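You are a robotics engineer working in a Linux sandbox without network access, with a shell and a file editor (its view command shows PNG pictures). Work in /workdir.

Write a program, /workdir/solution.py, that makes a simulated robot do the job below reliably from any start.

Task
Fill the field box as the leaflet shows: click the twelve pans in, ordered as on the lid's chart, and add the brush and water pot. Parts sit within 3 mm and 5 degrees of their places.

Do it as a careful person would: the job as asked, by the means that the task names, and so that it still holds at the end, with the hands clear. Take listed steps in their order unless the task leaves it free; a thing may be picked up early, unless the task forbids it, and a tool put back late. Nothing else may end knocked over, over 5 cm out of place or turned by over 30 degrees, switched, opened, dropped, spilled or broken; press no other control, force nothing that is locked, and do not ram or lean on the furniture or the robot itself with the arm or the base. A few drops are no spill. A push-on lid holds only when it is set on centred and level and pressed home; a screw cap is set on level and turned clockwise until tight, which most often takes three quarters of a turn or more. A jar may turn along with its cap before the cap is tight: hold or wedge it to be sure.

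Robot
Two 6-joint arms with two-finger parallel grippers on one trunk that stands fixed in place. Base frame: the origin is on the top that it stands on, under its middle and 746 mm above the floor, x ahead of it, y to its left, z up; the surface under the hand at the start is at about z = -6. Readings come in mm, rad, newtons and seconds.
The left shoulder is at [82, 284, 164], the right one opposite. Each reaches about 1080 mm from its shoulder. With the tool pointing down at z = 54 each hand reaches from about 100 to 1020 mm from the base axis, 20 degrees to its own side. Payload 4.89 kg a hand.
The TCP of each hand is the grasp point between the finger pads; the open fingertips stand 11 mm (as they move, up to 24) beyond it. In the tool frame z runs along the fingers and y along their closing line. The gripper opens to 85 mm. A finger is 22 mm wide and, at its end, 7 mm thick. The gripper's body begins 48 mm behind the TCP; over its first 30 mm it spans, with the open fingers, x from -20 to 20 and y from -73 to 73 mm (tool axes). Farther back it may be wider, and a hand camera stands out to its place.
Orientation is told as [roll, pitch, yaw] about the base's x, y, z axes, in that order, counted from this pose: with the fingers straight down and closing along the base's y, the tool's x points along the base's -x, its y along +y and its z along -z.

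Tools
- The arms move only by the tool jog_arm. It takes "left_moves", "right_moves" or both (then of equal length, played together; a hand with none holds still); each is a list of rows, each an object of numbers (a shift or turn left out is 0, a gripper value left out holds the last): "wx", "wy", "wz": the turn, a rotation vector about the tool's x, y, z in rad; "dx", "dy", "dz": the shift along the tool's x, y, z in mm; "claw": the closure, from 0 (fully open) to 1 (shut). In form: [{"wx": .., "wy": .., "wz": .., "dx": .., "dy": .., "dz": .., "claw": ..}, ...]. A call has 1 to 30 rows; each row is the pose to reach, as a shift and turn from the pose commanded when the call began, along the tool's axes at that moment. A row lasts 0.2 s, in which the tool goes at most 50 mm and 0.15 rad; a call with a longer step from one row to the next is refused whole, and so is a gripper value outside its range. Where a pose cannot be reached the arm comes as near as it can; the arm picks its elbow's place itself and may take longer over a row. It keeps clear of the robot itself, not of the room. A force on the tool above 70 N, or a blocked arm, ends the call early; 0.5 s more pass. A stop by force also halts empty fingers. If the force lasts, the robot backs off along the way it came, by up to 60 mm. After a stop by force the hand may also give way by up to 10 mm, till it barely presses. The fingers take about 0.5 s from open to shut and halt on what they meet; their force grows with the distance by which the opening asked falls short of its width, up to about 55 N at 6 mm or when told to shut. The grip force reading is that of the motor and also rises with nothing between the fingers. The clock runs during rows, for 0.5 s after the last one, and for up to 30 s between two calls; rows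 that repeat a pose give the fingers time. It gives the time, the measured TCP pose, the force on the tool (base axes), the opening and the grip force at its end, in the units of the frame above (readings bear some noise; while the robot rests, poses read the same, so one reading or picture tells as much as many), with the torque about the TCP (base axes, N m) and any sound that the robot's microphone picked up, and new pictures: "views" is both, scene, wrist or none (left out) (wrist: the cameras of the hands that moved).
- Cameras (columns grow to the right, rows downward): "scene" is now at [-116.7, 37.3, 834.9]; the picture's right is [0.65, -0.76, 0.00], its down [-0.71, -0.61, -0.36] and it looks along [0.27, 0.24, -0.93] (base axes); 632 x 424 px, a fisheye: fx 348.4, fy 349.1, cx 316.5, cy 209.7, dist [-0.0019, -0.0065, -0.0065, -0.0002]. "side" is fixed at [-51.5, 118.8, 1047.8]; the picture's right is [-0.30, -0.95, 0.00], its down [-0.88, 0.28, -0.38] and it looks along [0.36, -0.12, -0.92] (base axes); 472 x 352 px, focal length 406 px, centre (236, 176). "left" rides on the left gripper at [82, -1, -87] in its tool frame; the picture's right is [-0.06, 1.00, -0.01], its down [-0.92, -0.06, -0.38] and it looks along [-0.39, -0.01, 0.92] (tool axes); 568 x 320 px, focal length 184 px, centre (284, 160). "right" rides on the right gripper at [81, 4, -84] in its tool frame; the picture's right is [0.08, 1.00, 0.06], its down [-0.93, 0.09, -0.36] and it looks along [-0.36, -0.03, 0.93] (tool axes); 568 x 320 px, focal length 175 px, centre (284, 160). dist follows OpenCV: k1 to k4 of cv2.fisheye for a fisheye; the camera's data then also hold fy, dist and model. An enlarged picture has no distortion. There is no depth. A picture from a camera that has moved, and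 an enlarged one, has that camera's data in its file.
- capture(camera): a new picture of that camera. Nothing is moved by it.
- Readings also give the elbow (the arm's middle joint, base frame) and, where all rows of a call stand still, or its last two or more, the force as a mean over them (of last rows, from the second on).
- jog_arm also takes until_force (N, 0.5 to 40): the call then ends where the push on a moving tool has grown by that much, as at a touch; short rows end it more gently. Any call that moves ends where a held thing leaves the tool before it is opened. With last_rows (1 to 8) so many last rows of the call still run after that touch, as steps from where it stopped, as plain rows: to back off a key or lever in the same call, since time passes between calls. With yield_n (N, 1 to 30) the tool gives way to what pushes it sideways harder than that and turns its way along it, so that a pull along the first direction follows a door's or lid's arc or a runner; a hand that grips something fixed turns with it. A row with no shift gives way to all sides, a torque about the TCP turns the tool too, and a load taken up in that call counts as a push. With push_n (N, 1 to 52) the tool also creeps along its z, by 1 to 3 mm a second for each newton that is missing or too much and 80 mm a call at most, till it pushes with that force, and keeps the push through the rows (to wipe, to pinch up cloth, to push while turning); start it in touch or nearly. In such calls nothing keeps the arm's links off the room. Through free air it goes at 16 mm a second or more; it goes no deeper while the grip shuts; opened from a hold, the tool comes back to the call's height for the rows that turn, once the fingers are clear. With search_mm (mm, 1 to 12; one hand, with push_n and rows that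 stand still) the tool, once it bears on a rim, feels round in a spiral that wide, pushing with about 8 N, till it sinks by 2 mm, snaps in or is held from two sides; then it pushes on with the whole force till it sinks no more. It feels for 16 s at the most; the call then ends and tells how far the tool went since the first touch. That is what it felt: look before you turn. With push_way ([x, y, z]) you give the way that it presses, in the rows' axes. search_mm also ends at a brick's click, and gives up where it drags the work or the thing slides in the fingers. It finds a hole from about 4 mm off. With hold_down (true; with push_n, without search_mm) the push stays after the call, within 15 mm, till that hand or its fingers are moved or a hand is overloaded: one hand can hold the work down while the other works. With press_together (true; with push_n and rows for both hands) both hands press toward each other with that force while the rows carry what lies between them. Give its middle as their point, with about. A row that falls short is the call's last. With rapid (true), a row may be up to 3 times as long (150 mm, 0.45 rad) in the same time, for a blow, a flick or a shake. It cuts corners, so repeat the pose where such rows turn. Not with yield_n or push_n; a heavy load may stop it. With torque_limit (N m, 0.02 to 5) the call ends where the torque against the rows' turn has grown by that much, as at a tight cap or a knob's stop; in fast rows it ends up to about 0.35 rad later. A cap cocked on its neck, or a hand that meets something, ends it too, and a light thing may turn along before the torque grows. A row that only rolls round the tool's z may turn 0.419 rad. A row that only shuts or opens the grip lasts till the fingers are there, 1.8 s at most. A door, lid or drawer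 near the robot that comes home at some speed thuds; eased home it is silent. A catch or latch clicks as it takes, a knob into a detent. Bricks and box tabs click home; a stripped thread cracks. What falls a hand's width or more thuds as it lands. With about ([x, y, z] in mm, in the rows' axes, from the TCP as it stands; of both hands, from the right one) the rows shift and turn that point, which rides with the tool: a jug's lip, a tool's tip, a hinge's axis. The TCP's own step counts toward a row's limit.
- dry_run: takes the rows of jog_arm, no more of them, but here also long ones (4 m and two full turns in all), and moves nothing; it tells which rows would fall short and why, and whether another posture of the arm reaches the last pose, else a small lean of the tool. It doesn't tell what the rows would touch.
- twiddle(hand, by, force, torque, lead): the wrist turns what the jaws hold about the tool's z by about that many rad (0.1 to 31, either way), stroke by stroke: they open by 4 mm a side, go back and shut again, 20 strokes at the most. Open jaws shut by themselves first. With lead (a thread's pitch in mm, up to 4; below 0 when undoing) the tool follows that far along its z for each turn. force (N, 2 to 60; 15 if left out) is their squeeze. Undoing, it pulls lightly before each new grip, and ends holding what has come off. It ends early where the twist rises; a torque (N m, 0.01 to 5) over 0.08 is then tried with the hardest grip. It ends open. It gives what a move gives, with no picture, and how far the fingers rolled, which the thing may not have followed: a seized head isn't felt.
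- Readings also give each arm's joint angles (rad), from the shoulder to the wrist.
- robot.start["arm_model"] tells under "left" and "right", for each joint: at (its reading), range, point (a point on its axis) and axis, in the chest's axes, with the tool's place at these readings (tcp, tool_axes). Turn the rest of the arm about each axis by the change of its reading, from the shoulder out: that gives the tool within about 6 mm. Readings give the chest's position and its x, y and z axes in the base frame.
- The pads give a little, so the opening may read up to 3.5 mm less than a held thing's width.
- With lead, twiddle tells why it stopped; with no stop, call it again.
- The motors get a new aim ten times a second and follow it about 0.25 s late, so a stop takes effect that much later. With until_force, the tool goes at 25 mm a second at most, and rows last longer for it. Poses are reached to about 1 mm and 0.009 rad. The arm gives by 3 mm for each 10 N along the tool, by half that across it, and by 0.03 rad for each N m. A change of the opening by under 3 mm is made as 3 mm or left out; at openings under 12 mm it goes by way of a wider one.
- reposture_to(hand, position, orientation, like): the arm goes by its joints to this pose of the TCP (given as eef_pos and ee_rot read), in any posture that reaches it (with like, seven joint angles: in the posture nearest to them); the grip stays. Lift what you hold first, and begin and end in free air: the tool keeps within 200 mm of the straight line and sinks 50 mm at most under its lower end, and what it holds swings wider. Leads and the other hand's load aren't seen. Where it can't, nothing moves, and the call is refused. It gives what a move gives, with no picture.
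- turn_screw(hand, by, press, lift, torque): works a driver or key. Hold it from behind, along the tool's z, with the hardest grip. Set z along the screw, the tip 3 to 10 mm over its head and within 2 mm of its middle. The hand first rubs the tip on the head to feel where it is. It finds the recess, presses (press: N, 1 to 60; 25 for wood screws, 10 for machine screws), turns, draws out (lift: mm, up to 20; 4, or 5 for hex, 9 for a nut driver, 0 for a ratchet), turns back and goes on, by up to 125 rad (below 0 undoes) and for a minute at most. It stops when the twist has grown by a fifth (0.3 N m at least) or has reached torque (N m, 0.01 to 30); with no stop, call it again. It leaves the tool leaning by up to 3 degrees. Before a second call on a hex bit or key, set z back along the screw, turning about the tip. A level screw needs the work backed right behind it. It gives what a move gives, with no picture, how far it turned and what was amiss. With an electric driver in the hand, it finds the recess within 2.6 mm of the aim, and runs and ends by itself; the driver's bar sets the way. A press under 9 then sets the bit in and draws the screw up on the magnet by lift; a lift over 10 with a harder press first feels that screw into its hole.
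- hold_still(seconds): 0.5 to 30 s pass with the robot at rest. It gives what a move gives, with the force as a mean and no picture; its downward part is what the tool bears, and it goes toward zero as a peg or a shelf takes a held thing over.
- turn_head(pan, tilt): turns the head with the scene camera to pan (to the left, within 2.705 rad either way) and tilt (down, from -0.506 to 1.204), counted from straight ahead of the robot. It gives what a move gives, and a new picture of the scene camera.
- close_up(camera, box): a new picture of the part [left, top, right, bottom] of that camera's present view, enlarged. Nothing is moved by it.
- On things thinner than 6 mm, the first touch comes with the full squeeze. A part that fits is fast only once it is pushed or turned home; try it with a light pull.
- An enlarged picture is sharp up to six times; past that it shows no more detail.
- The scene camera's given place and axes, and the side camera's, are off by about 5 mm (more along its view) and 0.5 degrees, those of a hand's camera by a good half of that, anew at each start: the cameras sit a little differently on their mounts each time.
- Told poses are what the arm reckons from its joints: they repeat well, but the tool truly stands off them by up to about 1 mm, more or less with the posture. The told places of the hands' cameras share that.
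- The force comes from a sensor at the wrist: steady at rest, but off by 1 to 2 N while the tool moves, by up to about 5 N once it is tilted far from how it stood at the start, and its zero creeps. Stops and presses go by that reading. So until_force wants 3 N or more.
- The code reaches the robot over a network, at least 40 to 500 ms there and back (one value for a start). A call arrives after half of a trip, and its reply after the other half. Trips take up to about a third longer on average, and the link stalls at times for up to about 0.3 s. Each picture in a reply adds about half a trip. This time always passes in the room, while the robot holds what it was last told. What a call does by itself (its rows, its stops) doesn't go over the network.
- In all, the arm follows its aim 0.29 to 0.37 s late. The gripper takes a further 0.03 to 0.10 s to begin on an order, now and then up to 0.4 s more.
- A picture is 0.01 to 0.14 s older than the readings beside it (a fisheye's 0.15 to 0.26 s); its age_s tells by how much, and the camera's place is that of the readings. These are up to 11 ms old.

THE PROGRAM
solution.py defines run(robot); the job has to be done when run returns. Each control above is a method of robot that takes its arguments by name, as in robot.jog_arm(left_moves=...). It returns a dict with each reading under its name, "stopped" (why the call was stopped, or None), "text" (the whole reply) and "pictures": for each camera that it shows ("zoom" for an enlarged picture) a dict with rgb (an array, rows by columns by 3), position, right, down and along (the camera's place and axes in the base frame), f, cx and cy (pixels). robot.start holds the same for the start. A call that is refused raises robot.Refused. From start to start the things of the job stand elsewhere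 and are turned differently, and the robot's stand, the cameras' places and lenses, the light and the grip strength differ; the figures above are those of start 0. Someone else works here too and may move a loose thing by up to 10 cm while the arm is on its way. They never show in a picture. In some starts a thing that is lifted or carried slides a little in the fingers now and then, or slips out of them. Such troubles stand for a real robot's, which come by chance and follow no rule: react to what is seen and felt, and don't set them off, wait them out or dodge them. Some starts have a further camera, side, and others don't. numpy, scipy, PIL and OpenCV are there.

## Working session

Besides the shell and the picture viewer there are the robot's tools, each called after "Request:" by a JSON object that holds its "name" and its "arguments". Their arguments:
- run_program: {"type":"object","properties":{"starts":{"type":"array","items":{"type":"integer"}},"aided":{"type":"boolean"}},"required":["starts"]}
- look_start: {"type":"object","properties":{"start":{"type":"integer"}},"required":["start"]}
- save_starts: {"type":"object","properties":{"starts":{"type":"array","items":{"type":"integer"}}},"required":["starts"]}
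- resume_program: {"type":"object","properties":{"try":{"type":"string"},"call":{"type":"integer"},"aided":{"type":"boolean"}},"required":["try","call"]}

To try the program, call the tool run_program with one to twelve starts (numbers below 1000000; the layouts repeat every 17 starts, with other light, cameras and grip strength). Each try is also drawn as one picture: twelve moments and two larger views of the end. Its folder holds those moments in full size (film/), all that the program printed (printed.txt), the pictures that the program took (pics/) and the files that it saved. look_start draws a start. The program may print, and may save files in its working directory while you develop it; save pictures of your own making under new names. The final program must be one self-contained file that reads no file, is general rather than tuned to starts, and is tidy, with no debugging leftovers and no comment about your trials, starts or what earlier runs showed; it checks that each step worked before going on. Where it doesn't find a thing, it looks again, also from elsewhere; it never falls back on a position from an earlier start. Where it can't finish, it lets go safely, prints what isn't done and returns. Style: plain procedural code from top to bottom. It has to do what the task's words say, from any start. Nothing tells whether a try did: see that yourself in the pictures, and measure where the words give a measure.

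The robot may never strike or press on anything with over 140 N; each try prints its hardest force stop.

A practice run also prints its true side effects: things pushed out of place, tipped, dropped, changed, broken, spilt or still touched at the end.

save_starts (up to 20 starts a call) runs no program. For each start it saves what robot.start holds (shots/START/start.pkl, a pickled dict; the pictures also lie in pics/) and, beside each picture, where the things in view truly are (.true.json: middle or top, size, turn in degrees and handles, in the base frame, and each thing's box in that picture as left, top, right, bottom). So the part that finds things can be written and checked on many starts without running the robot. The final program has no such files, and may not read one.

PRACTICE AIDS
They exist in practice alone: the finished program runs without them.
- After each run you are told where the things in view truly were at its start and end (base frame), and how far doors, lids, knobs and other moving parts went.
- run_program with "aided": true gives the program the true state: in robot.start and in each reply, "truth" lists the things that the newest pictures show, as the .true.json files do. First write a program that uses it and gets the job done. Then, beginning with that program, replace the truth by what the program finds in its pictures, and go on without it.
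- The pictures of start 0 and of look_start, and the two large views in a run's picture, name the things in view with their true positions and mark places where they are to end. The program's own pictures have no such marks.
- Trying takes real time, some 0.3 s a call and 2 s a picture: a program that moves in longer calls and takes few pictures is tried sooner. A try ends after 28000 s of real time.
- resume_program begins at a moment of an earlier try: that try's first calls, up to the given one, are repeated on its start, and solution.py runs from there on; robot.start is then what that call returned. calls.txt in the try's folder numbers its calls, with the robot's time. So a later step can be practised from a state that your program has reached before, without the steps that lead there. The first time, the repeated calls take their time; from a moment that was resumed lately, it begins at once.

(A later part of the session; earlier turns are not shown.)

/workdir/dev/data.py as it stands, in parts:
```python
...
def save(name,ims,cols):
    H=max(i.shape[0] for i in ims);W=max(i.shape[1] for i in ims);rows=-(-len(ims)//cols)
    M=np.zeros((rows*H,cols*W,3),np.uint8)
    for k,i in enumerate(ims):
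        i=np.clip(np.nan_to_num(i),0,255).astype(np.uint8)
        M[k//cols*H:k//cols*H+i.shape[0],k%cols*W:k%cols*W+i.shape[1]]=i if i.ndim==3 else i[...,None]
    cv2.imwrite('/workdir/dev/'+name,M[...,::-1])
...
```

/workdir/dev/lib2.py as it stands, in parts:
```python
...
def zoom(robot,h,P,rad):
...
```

Request:
{"name": "run_program", "arguments": {"starts": [17006,17007,17008,17010,17011,17012,17013,17016]}}

```text
start 17006: the program ran to its end; ended at 1268 s after 784 calls; force stops 0; side effects: none; picture: runs/059_start17006/film.png
truly, at the start (base frame, mm): field box middle [307.0, 14.0, 3.0], turned -92.0 degrees; travel brush middle [263.0, 369.0, 12.0], turned 68.0 degrees; steel water pot middle [530.0, -242.0, 10.0], turned -130.0 degrees; primrose paint pan middle [413.0, -82.0, -2.0], turned 88.0 degrees; marigold paint pan middle [371.0, -161.0, 5.0], turned -136.0 degrees; vermilion paint pan middle [350.0, 216.0, 4.0], turned 33.0 degrees; magenta paint pan middle [329.0, -183.0, 5.0], turned -6.0 degrees; violet paint pan middle [461.0, 163.0, -2.0], turned -135.0 degrees; cobalt paint pan middle [384.0, -229.0, 5.0], turned 77.0 degrees; turquoise paint pan middle [448.0, 252.0, -2.0], turned 145.0 degrees; leaf green paint pan middle [288.0, 185.0, 4.0], turned 172.0 degrees; buff paint pan middle [328.0, -408.0, -2.0], turned -10.0 degrees; sepia paint pan middle [116.0, 12.0, -2.0], turned 106.0 degrees; slate paint pan middle [290.0, 235.0, 4.0], turned -171.0 degrees; lamp black paint pan middle [293.0, -261.0, 5.0], turned 166.0 degrees; field box leaflet middle [624.0, 67.0, 126.0], turned -83.0 degrees
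truly, at the end (base frame, mm): field box middle [304.0, 23.0, 3.0], turned -90.0 degrees; travel brush middle [304.0, 50.0, 11.0], turned -90.0 degrees; steel water pot middle [304.0, -64.0, 15.0], turned -39.0 degrees; primrose paint pan middle [333.0, 106.0, 4.0], turned -90.0 degrees; marigold paint pan middle [333.0, 83.0, 4.0], turned -90.0 degrees; vermilion paint pan middle [333.0, 60.0, 4.0], turned -90.0 degrees; magenta paint pan middle [333.0, 36.0, 4.0], turned 90.0 degrees; violet paint pan middle [333.0, 13.0, 4.0], turned 90.0 degrees; cobalt paint pan middle [333.0, -10.0, 4.0], turned 90.0 degrees; turquoise paint pan middle [274.0, 106.0, 4.0], turned 90.0 degrees; leaf green paint pan middle [274.0, 83.0, 4.0], turned 90.0 degrees; buff paint pan middle [274.0, 60.0, 4.0], turned 90.0 degrees; sepia paint pan middle [274.0, 37.0, 4.0], turned 90.0 degrees; slate paint pan middle [274.0, 13.0, 4.0], turned 90.0 degrees; lamp black paint pan middle [274.0, -10.0, 4.0], turned -90.0 degrees
truly, parts that move: field box lid turns from 0 (shut) to 180 (open) degrees: 180 at the start, 180 to 180 on the way, 180 at the end
The field box is filled.

start 17007: the program ran to its end; ended at 1141 s after 713 calls; force stops 0; side effects: none; picture: runs/059_start17007/film.png
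truly, at the start (base frame, mm): field box middle [302.0, -45.0, 8.0], turned -74.0 degrees; travel brush middle [277.0, 311.0, 16.0], turned 172.0 degrees; steel water pot middle [551.0, -313.0, 14.0], turned -158.0 degrees; primrose paint pan middle [88.0, -125.0, 3.0], turned 99.0 degrees; marigold paint pan middle [335.0, -221.0, 9.0], turned 62.0 degrees; vermilion paint pan middle [259.0, 222.0, 9.0], turned 9.0 degrees; magenta paint pan middle [350.0, 224.0, 9.0], turned -66.0 degrees; violet paint pan middle [172.0, 41.0, 3.0], turned 168.0 degrees; cobalt paint pan middle [394.0, -216.0, 9.0], turned 9.0 degrees; turquoise paint pan middle [460.0, 196.0, 3.0], turned 175.0 degrees; leaf green paint pan middle [323.0, -328.0, 9.0], turned 69.0 degrees; buff paint pan middle [490.0, -171.0, 3.0], turned 175.0 degrees; sepia paint pan middle [353.0, 144.0, 9.0], turned -98.0 degrees; slate paint pan middle [411.0, -298.0, 9.0], turned 6.0 degrees; lamp black paint pan middle [466.0, 138.0, 3.0], turned -167.0 degrees; field box leaflet middle [621.0, -14.0, 131.0], turned -85.0 degrees
truly, at the end (base frame, mm): field box middle [302.0, -45.0, 8.0], turned -74.0 degrees; travel brush middle [295.0, -21.0, 15.0], turned -73.0 degrees; steel water pot middle [326.0, -127.0, 19.0], turned -52.0 degrees; primrose paint pan middle [307.0, 42.0, 9.0], turned -74.0 degrees; marigold paint pan middle [313.0, 20.0, 9.0], turned 106.0 degrees; vermilion paint pan middle [320.0, -2.0, 9.0], turned -74.0 degrees; magenta paint pan middle [326.0, -24.0, 9.0], turned -74.0 degrees; violet paint pan middle [332.0, -45.0, 9.0], turned 106.0 degrees; cobalt paint pan middle [339.0, -67.0, 9.0], turned 106.0 degrees; turquoise paint pan middle [251.0, 25.0, 9.0], turned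 106.0 degrees; leaf green paint pan middle [258.0, 4.0, 9.0], turned 107.0 degrees; buff paint pan middle [264.0, -18.0, 9.0], turned -74.0 degrees; sepia paint pan middle [270.0, -40.0, 9.0], turned -73.0 degrees; slate paint pan middle [277.0, -62.0, 9.0], turned 106.0 degrees; lamp black paint pan middle [283.0, -84.0, 9.0], turned 106.0 degrees
truly, parts that move: field box lid turns from 0 (shut) to 180 (open) degrees: 180 at the start, 180 to 180 on the way, 180 at the end
The field box is filled.

start 17008: the program ran to its end; ended at 1193 s after 923 calls; force stops 0; side effects: none; picture: runs/059_start17008/film.png
truly, at the start (base frame, mm): field box middle [333.0, 42.0, 4.0], turned -95.0 degrees; travel brush middle [196.0, 255.0, 7.0], turned 12.0 degrees; steel water pot middle [349.0, -285.0, 17.0], turned -123.0 degrees; primrose paint pan middle [468.0, -181.0, -1.0], turned -70.0 degrees; marigold paint pan middle [391.0, -175.0, 5.0], turned -56.0 degrees; vermilion paint pan middle [288.0, 322.0, 5.0], turned -31.0 degrees; magenta paint pan middle [369.0, -233.0, 5.0], turned 54.0 degrees; violet paint pan middle [275.0, 475.0, -1.0], turned 157.0 degrees; cobalt paint pan middle [407.0, 235.0, 5.0], turned -95.0 degrees; turquoise paint pan middle [318.0, -220.0, 5.0], turned 83.0 degrees; leaf green paint pan middle [361.0, 245.0, 5.0], turned -111.0 degrees; buff paint pan middle [142.0, -8.0, -1.0], turned -4.0 degrees; sepia paint pan middle [328.0, -159.0, 5.0], turned -120.0 degrees; slate paint pan middle [342.0, 339.0, 5.0], turned -82.0 degrees; lamp black paint pan middle [453.0, 470.0, -1.0], turned -4.0 degrees; field box leaflet middle [657.0, 6.0, 126.0], turned -93.0 degrees
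truly, at the end (base frame, mm): field box middle [333.0, 42.0, 4.0], turned -95.0 degrees; travel brush middle [336.0, 69.0, 12.0], turned -95.0 degrees; steel water pot middle [326.0, -49.0, 16.0], turned -37.0 degrees; primrose paint pan middle [371.0, 126.0, 5.0], turned 85.0 degrees; marigold paint pan middle [369.0, 101.0, 5.0], turned 85.0 degrees; vermilion paint pan middle [367.0, 77.0, 5.0], turned -95.0 degrees; magenta paint pan middle [365.0, 53.0, 5.0], turned 85.0 degrees; violet paint pan middle [363.0, 29.0, 5.0], turned -95.0 degrees; cobalt paint pan middle [361.0, 5.0, 5.0], turned 85.0 degrees; turquoise paint pan middle [310.0, 131.0, 5.0], turned 85.0 degrees; leaf green paint pan middle [308.0, 107.0, 5.0], turned 85.0 degrees; buff paint pan middle [306.0, 83.0, 5.0], turned 85.0 degrees; sepia paint pan middle [304.0, 59.0, 5.0], turned -95.0 degrees; slate paint pan middle [302.0, 34.0, 5.0], turned -95.0 degrees; lamp black paint pan middle [300.0, 10.0, 5.0], turned -95.0 degrees
truly, parts that move: field box lid turns from 0 (shut) to 180 (open) degrees: 180 at the start, 180 to 180 on the way, 180 at the end
The field box is filled.

start 17010: the program ran to its end; ended at 1091 s after 879 calls; force stops 0; side effects: none; picture: runs/059_start17010/film.png
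truly, at the start (base frame, mm): field box middle [309.0, -81.0, 8.0], turned -93.0 degrees; travel brush middle [337.0, 345.0, 4.0], turned -4.0 degrees; steel water pot middle [473.0, -326.0, 15.0], turned 110.0 degrees; primrose paint pan middle [264.0, -391.0, 9.0], turned -120.0 degrees; marigold paint pan middle [299.0, -284.0, 9.0], turned -82.0 degrees; vermilion paint pan middle [256.0, 255.0, 9.0], turned -72.0 degrees; magenta paint pan middle [349.0, 157.0, 9.0], turned 39.0 degrees; violet paint pan middle [461.0, 68.0, 3.0], turned 167.0 degrees; cobalt paint pan middle [326.0, -327.0, 9.0], turned -97.0 degrees; turquoise paint pan middle [226.0, 337.0, 3.0], turned -7.0 degrees; leaf green paint pan middle [396.0, 92.0, 9.0], turned 170.0 degrees; buff paint pan middle [437.0, -167.0, 3.0], turned 13.0 degrees; sepia paint pan middle [216.0, -364.0, 9.0], turned -56.0 degrees; slate paint pan middle [335.0, -259.0, 9.0], turned -69.0 degrees; lamp black paint pan middle [122.0, -20.0, 3.0], turned -146.0 degrees; field box leaflet middle [642.0, -111.0, 131.0], turned -97.0 degrees
truly, at the end (base frame, mm): field box middle [309.0, -77.0, 8.0], turned -95.0 degrees; travel brush middle [311.0, -50.0, 15.0], turned -95.0 degrees; steel water pot middle [302.0, -164.0, 19.0], turned -165.0 degrees; primrose paint pan middle [345.0, 3.0, 9.0], turned 85.0 degrees; marigold paint pan middle [343.0, -20.0, 9.0], turned -95.0 degrees; vermilion paint pan middle [341.0, -43.0, 9.0], turned -95.0 degrees; magenta paint pan middle [339.0, -66.0, 9.0], turned -95.0 degrees; violet paint pan middle [338.0, -89.0, 9.0], turned 86.0 degrees; cobalt paint pan middle [336.0, -112.0, 9.0], turned -94.0 degrees; turquoise paint pan middle [286.0, 7.0, 9.0],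 turned 86.0 degrees; leaf green paint pan middle [284.0, -16.0, 9.0], turned 85.0 degrees; buff paint pan middle [283.0, -38.0, 9.0], turned 86.0 degrees; sepia paint pan middle [281.0, -61.0, 9.0], turned 86.0 degrees; slate paint pan middle [279.0, -84.0, 9.0], turned -94.0 degrees; lamp black paint pan middle [277.0, -107.0, 9.0], turned -95.0 degrees; field box leaflet middle [642.0, -111.0, 131.0], turned -97.0 degrees
truly, parts that move: field box lid turns from 0 (shut) to 180 (open) degrees: 180 at the start, 180 to 180 on the way, 180 at the end
The field box is filled.

start 17011: the program ran to its end; ended at 1116 s after 859 calls; force stops 0; side effects: none; picture: runs/059_start17011/film.png
truly, at the start (base frame, mm): field box middle [296.0, -84.0, 1.0], turned -88.0 degrees; travel brush middle [280.0, 295.0, -3.0], turned 178.0 degrees; steel water pot middle [42.0, -159.0, 8.0], turned -167.0 degrees; primrose paint pan middle [345.0, -501.0, -4.0], turned 97.0 degrees; marigold paint pan middle [279.0, 147.0, 2.0], turned 1.0 degrees; vermilion paint pan middle [392.0, -286.0, 2.0], turned 156.0 degrees; magenta paint pan middle [384.0, -338.0, 2.0], turned 28.0 degrees; violet paint pan middle [291.0, -313.0, 2.0], turned -1.0 degrees; cobalt paint pan middle [347.0, -271.0, 2.0], turned 65.0 degrees; turquoise paint pan middle [212.0, 187.0, 2.0], turned 159.0 degrees; leaf green paint pan middle [342.0, 112.0, 2.0], turned 135.0 degrees; buff paint pan middle [440.0, -182.0, -4.0], turned 84.0 degrees; sepia paint pan middle [171.0, -181.0, -4.0], turned 90.0 degrees; slate paint pan middle [360.0, 213.0, 2.0], turned -107.0 degrees; lamp black paint pan middle [457.0, 81.0, -4.0], turned -170.0 degrees; field box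 leaflet middle [594.0, -100.0, 123.0], turned -93.0 degrees
truly, at the end (base frame, mm): field box middle [294.0, -84.0, 1.0], turned -91.0 degrees; travel brush middle [295.0, -59.0, 9.0], turned -91.0 degrees; steel water pot middle [291.0, -172.0, 13.0], turned -76.0 degrees; primrose paint pan middle [326.0, 1.0, 2.0], turned -91.0 degrees; marigold paint pan middle [326.0, -23.0, 2.0], turned -91.0 degrees; vermilion paint pan middle [325.0, -47.0, 2.0], turned -91.0 degrees; magenta paint pan middle [325.0, -70.0, 2.0], turned 89.0 degrees; violet paint pan middle [324.0, -94.0, 2.0], turned 89.0 degrees; cobalt paint pan middle [323.0, -118.0, 2.0], turned 89.0 degrees; turquoise paint pan middle [266.0, 2.0, 2.0], turned 89.0 degrees; leaf green paint pan middle [265.0, -22.0, 2.0], turned 88.0 degrees; buff paint pan middle [265.0, -45.0, 2.0], turned 89.0 degrees; sepia paint pan middle [264.0, -69.0, 2.0], turned 89.0 degrees; slate paint pan middle [264.0, -93.0, 2.0], turned 89.0 degrees; lamp black paint pan middle [263.0, -116.0, 2.0], turned 89.0 degrees; field box leaflet middle [594.0, -100.0, 123.0], turned -93.0 degrees
truly, parts that move: field box lid turns from 0 (shut) to 180 (open) degrees: 180 at the start, 180 to 180 on the way, 180 at the end
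The field box is filled.

start 17012: the program ran to its end; ended at 981 s after 877 calls; force stops 0; side effects: none; picture: runs/059_start17012/film.png
truly, at the start (base frame, mm): field box middle [252.0, -36.0, 1.0], turned -82.0 degrees; travel brush middle [335.0, 267.0, 6.0], turned 71.0 degrees; steel water pot middle [277.0, -453.0, 7.0], turned -7.0 degrees; primrose paint pan middle [172.0, -261.0, -4.0], turned -145.0 degrees; marigold paint pan middle [334.0, 170.0, 2.0], turned 55.0 degrees; vermilion paint pan middle [298.0, -203.0, 3.0], turned 124.0 degrees; magenta paint pan middle [328.0, -244.0, 3.0], turned -48.0 degrees; violet paint pan middle [59.0, 82.0, -4.0], turned 36.0 degrees; cobalt paint pan middle [276.0, 210.0, 2.0], turned -85.0 degrees; turquoise paint pan middle [112.0, 61.0, -4.0], turned -23.0 degrees; leaf green paint pan middle [387.0, -280.0, 3.0], turned 27.0 degrees; buff paint pan middle [396.0, -124.0, -4.0], turned -93.0 degrees; sepia paint pan middle [270.0, 382.0, -4.0], turned 93.0 degrees; slate paint pan middle [388.0, -215.0, 3.0], turned -169.0 degrees; lamp black paint pan middle [426.0, 201.0, -4.0], turned 96.0 degrees; field box leaflet middle [593.0, -23.0, 124.0], turned -87.0 degrees
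truly, at the end (base frame, mm): field box middle [252.0, -35.0, 1.0], turned -82.0 degrees; travel brush middle [248.0, -9.0, 8.0], turned -82.0 degrees; steel water pot middle [264.0, -119.0, 12.0], turned -89.0 degrees; primrose paint pan middle [269.0, 50.0, 2.0], turned -82.0 degrees; marigold paint pan middle [272.0, 27.0, 2.0], turned -82.0 degrees; vermilion paint pan middle [275.0, 5.0, 2.0], turned -82.0 degrees; magenta paint pan middle [278.0, -18.0, 2.0], turned 98.0 degrees; violet paint pan middle [281.0, -40.0, 2.0], turned -82.0 degrees; cobalt paint pan middle [285.0, -62.0, 2.0], turned -82.0 degrees; turquoise paint pan middle [212.0, 42.0, 2.0], turned -82.0 degrees; leaf green paint pan middle [215.0, 19.0, 2.0], turned 98.0 degrees; buff paint pan middle [218.0, -3.0, 2.0], turned -82.0 degrees; sepia paint pan middle [221.0, -26.0, 2.0], turned -82.0 degrees; slate paint pan middle [224.0, -48.0, 2.0], turned -82.0 degrees; lamp black paint pan middle [227.0, -70.0, 2.0], turned 98.0 degrees
truly, parts that move: field box lid turns from 0 (shut) to 180 (open) degrees: 180 at the start, 180 to 180 on the way, 180 at the end
The field box is filled.

start 17013: the program ran to its end; ended at 1041 s after 845 calls; force stops 0; side effects: none; picture: runs/059_start17013/film.png
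truly, at the start (base frame, mm): field box middle [243.0, -18.0, 9.0], turned -91.0 degrees; travel brush middle [289.0, 414.0, 10.0], turned 65.0 degrees; steel water pot middle [212.0, -320.0, 21.0], turned -75.0 degrees; primrose paint pan middle [482.0, -286.0, 4.0], turned 21.0 degrees; marigold paint pan middle [308.0, 255.0, 10.0], turned -26.0 degrees; vermilion paint pan middle [402.0, -275.0, 10.0], turned -160.0 degrees; magenta paint pan middle [240.0, 296.0, 10.0], turned 147.0 degrees; violet paint pan middle [224.0, 168.0, 10.0], turned -92.0 degrees; cobalt paint pan middle [299.0, 167.0, 10.0], turned -90.0 degrees; turquoise paint pan middle [270.0, -273.0, 10.0], turned -139.0 degrees; leaf green paint pan middle [285.0, -213.0, 10.0], turned -176.0 degrees; buff paint pan middle [360.0, -124.0, 4.0], turned -152.0 degrees; sepia paint pan middle [113.0, 142.0, 4.0], turned 155.0 degrees; slate paint pan middle [367.0, -206.0, 10.0], turned 70.0 degrees; lamp black paint pan middle [343.0, 185.0, 10.0], turned 62.0 degrees; field box leaflet middle [567.0, -31.0, 132.0], turned -93.0 degrees
truly, at the end (base frame, mm): field box middle [241.0, -12.0, 9.0], turned -92.0 degrees; travel brush middle [242.0, 13.0, 16.0], turned -92.0 degrees; steel water pot middle [237.0, -98.0, 20.0], turned 103.0 degrees; primrose paint pan middle [274.0, 69.0, 10.0], turned -92.0 degrees; marigold paint pan middle [273.0, 46.0, 10.0], turned -93.0 degrees; vermilion paint pan middle [272.0, 23.0, 10.0], turned -92.0 degrees; magenta paint pan middle [271.0, 0.0, 10.0], turned -92.0 degrees; violet paint pan middle [270.0, -23.0, 10.0], turned 88.0 degrees; cobalt paint pan middle [269.0, -45.0, 10.0], turned 87.0 degrees; turquoise paint pan middle [215.0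, 71.0, 10.0], turned -92.0 degrees; leaf green paint pan middle [214.0, 48.0, 10.0], turned -92.0 degrees; buff paint pan middle [213.0, 26.0, 10.0], turned -92.0 degrees; sepia paint pan middle [212.0, 3.0, 10.0], turned -92.0 degrees; slate paint pan middle [211.0, -20.0, 10.0], turned 88.0 degrees; lamp black paint pan middle [210.0, -43.0, 10.0], turned -92.0 degrees
truly, parts that move: field box lid turns from 0 (shut) to 180 (open) degrees: 180 at the start, 180 to 180 on the way, 180 at the end
The field box is filled.

start 17016: the program ran to its end; ended at 1002 s after 742 calls; force stops 0; side effects: none; picture: runs/059_start17016/film.png
truly, at the start (base frame, mm): field box middle [294.0, -60.0, 6.0], turned -84.0 degrees; travel brush middle [249.0, 137.0, 12.0], turned -162.0 degrees; steel water pot middle [354.0, -345.0, 20.0], turned 64.0 degrees; primrose paint pan middle [395.0, -152.0, 1.0], turned 44.0 degrees; marigold paint pan middle [288.0, 227.0, 8.0], turned -40.0 degrees; vermilion paint pan middle [407.0, -293.0, 8.0], turned -58.0 degrees; magenta paint pan middle [243.0, 193.0, 8.0], turned -52.0 degrees; violet paint pan middle [361.0, 161.0, 8.0], turned -66.0 degrees; cobalt paint pan middle [331.0, -292.0, 8.0], turned -59.0 degrees; turquoise paint pan middle [405.0, -237.0, 8.0], turned -85.0 degrees; leaf green paint pan middle [327.0, -254.0, 8.0], turned -82.0 degrees; buff paint pan middle [504.0, -232.0, 1.0], turned 21.0 degrees; sepia paint pan middle [119.0, -36.0, 1.0], turned 122.0 degrees; slate paint pan middle [285.0, 292.0, 8.0], turned 122.0 degrees; lamp black paint pan middle [283.0, 399.0, 1.0], turned 69.0 degrees; field box leaflet middle [622.0, -3.0, 129.0], turned -87.0 degrees
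truly, at the end (base frame, mm): field box middle [294.0, -60.0, 6.0], turned -84.0 degrees; travel brush middle [291.0, -33.0, 15.0], turned -84.0 degrees; steel water pot middle [302.0, -153.0, 19.0], turned 159.0 degrees; primrose paint pan middle [316.0, 32.0, 8.0], turned 96.0 degrees; marigold paint pan middle [319.0, 7.0, 8.0], turned -84.0 degrees; vermilion paint pan middle [321.0, -18.0, 8.0], turned 96.0 degrees; magenta paint pan middle [324.0, -42.0, 8.0], turned 96.0 degrees; violet paint pan middle [326.0, -67.0, 8.0], turned -84.0 degrees; cobalt paint pan middle [329.0, -92.0, 8.0], turned 96.0 degrees; turquoise paint pan middle [253.0, 26.0, 8.0], turned 96.0 degrees; leaf green paint pan middle [256.0, 1.0, 8.0], turned 96.0 degrees; buff paint pan middle [258.0, -24.0, 8.0], turned 96.0 degrees; sepia paint pan middle [261.0, -49.0, 8.0], turned -84.0 degrees; slate paint pan middle [263.0, -73.0, 8.0], turned 96.0 degrees; lamp black paint pan middle [266.0, -98.0, 8.0], turned 96.0 degrees
truly, parts that move: field box lid turns from 0 (shut) to 180 (open) degrees: 180 at the start, 180 to 180 on the way, 180 at the end
The field box is filled.
```

```bash
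cd /workdir && ls runs | tail -22 && for d in runs/058_* runs/059_*; do cmp solution.py $d/solution.py && echo "same $d"; done; wc -l solution.py; ls dev | head -80; ls runs/059_start17016
```

```text
057_start6811
057_start6812
057_start6813
057_start6816
058_start17000
058_start17001
058_start17002
058_start17003
058_start17004
058_start17005
058_start17009
058_start17014
058_start17015
058_start6811
059_start17006
059_start17007
059_start17008
059_start17010
059_start17011
059_start17012
059_start17013
059_start17016
same runs/058_start17000
same runs/058_start17001
same runs/058_start17002
same runs/058_start17003
same runs/058_start17004
same runs/058_start17005
same runs/058_start17009
same runs/058_start17014
same runs/058_start17015
same runs/058_start6811
same runs/059_start17006
same runs/059_start17007
same runs/059_start17008
same runs/059_start17010
same runs/059_start17011
same runs/059_start17012
same runs/059_start17013
same runs/059_start17016
1496 solution.py
a.png
audit.py
audit2.py
audit3.py
audit4.py
audit5.py
audit6.py
b.png
build.sh
cal.pkl
chk.py
col.pkl
data.py
debug.py
drops.py
e.py
e1.py
e2.py
e3.py
e4.py
e5.py
e6.py
e7.py
ed.py
endchk.py
endrun.py
fit0.py
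flip.py
last.sh
lg.sh
lib.py
lib2.py
lint.py
m1.png
m2.png
m3.png
mean.npy
mkres.py
mkres2.py
mont.py
o1
o2
ortho.py
pf.py
pl.sh
pp.sh
pq.sh
press.py
pv.py
rec.sh
sm.py
src
src_v0
src_v1
src_v10
src_v11
src_v2
src_v3
src_v4
src_v5
src_v6
src_v7
src_v8
src_v9
summ.py
summ2.py
summ3.py
t.py
t1.py
t2.py
t3.py
t4.py
t5.py
t6.py
t7.py
t8.py
t9.py
x0.pkl
x_drop.py
x_few.py
calls.txt
film
film.png
pics
printed.txt
solution.py
```

```bash
cd /workdir && for d in runs/058_* runs/059_*; do echo "== $d"; cat $d/printed.txt | tail -8; done; sed -n 1,60p dev/data.py
```

```text
== runs/058_start17000
The field box is filled.
== runs/058_start17001
The field box is filled.
== runs/058_start17002
The pan slipped out of the fingers.
The field box is filled.
== runs/058_start17003
The pan slipped out of the fingers.
The field box is filled.
== runs/058_start17004
The field box is filled.
== runs/058_start17005
The field box is filled.
== runs/058_start17009
The field box is filled.
== runs/058_start17014
The field box is filled.
== runs/058_start17015
The field box is filled.
== runs/058_start6811
The field box is filled.
== runs/059_start17006
The field box is filled.
== runs/059_start17007
The field box is filled.
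== runs/059_start17008
The field box is filled.
== runs/059_start17010
The field box is filled.
== runs/059_start17011
The field box is filled.
== runs/059_start17012
The field box is filled.
== runs/059_start17013
The field box is filled.
== runs/059_start17016
The field box is filled.
import pickle,glob,re,numpy as np,sys,cv2
np.set_printoptions(suppress=True,linewidth=200,precision=2)
for f in sorted(glob.glob('/workdir/dev/src/*.py')): exec(compile(open(f).read(),f,'exec'))
def sets(only=None):
    fs=sorted(glob.glob('/workdir/runs/*/D.pkl'),key=lambda f:int(re.search(r'start(\d+)',f)[1]))
    for f in fs:
        n=int(re.search(r'start(\d+)',f)[1])
        if only and n not in only: continue
        P=pickle.load(open(f,'rb'))['pics']
        for v in P.values(): v.rgb=v.rgb.astype(np.float32)
        yield n,P
def save(name,ims,cols):
    H=max(i.shape[0] for i in ims);W=max(i.shape[1] for i in ims);rows=-(-len(ims)//cols)
    M=np.zeros((rows*H,cols*W,3),np.uint8)
    for k,i in enumerate(ims):
        i=np.clip(np.nan_to_num(i),0,255).astype(np.uint8)
        M[k//cols*H:k//cols*H+i.shape[0],k%cols*W:k%cols*W+i.shape[1]]=i if i.ndim==3 else i[...,None]
    cv2.imwrite('/workdir/dev/'+name,M[...,::-1])
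import json
def load(path):
    d=json.load(open(path.replace('.png','.json'))); d['rgb']=cv2.imread(path)[...,::-1]; return as_view(d)
def runview(run,call):
    d=glob.glob(f'/workdir/runs/{run}')[0]; V=pickle.load(open(d+'/views.pkl','rb')); i,cam,box,table=V[call]
    f=sorted(glob.glob(d+'/pics/*zoom.png'),key=lambda f:int(f.split('/')[-1].split('_')[0]))[-len(V):][i]
    return SimpleNamespace(**cam,rgb=cv2.imread(f)[...,::-1].astype(np.float32),box=box,table=table,file=f)
def fits(runs,kind):
    for d in sorted(glob.glob(f'/workdir/runs/{runs}/fits.pkl')):
        run=d.split('/')[-2]; last=None
        for k,calls,guess,slack,s,r,T in pickle.load(open(d,'rb')):
            if k==kind and calls!=last: yield run,calls,[runview(run,c) for c in calls],guess,slack,s,r,T
            last=calls
def dots(v,pts,col=(255,0,255),im=None,r=0):
    im=v.rgb.astype(np.uint8).copy() if im is None else im
    for p in project(v,pts): cv2.circle(im,(int(p[0]),int(p[1])),r,col,-1)
    return im
```

```bash
cd /workdir/dev && cat endrun.py | head -60; cat > /tmp/m.py <<'E'
import sys; sys.path.insert(0,'/workdir/dev')
from data import *
ims=[]
for d in sorted(glob.glob('/workdir/runs/059_*')):
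    fs=sorted(glob.glob(d+'/pics/*zoom.png'),key=lambda f:int(f.split('/')[-1].split('_')[0]))
    im=cv2.imread(fs[-15])[...,::-1].copy()
    im=cv2.resize(im,(480,int(480*im.shape[0]/im.shape[1])))
    cv2.putText(im,d[-5:],(5,20),0,0.7,(255,0,0),2)
    ims.append(im)
save('a.png',ims,4)
E
python3 /tmp/m.py
```

```text
import sys
s=open('/workdir/dev/endchk.py').read()
D={l.split(':')[0]:l.split(':')[1] for l in sys.stdin.read().split('\n') if l.strip()}
exec(s[:s.index('D = {')]+s[s.index('N=np'):s.index("print('brush from")])
```

View /workdir/dev/a.png

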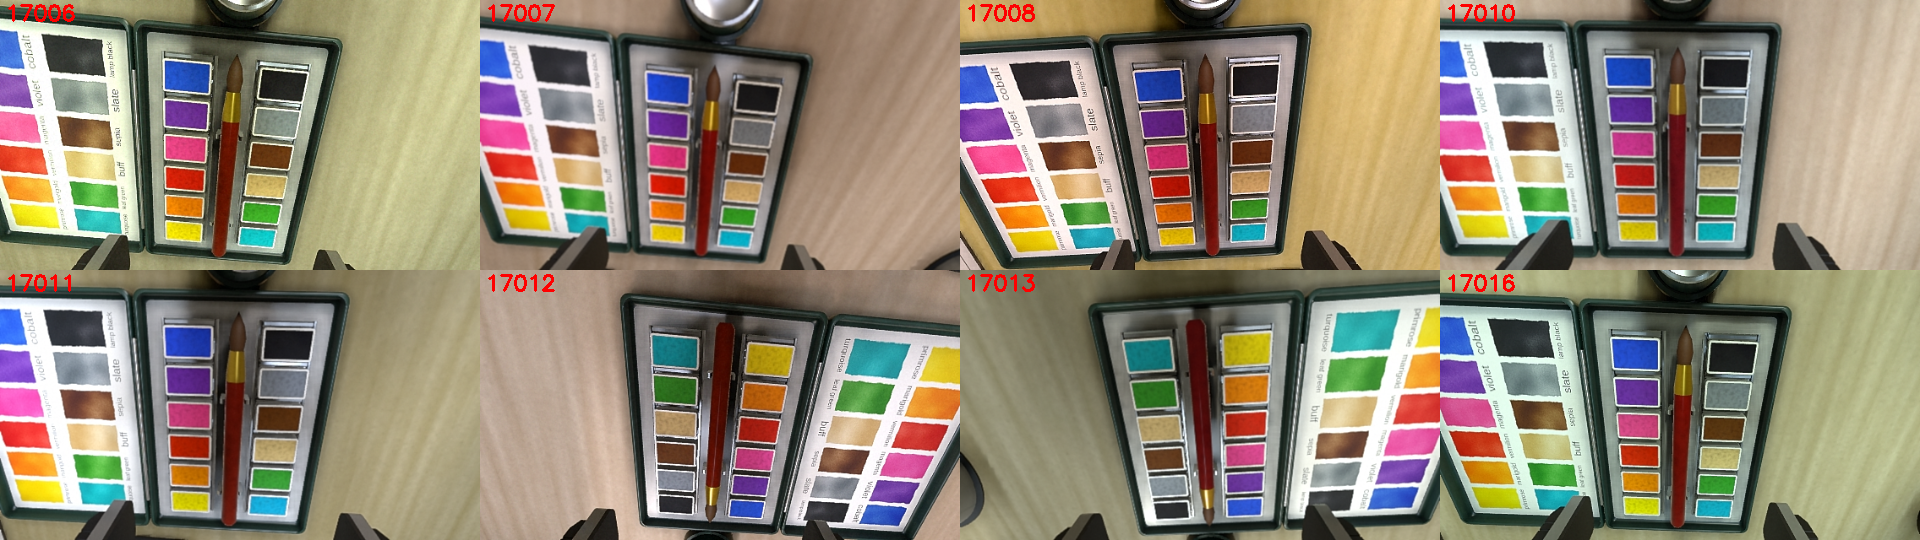

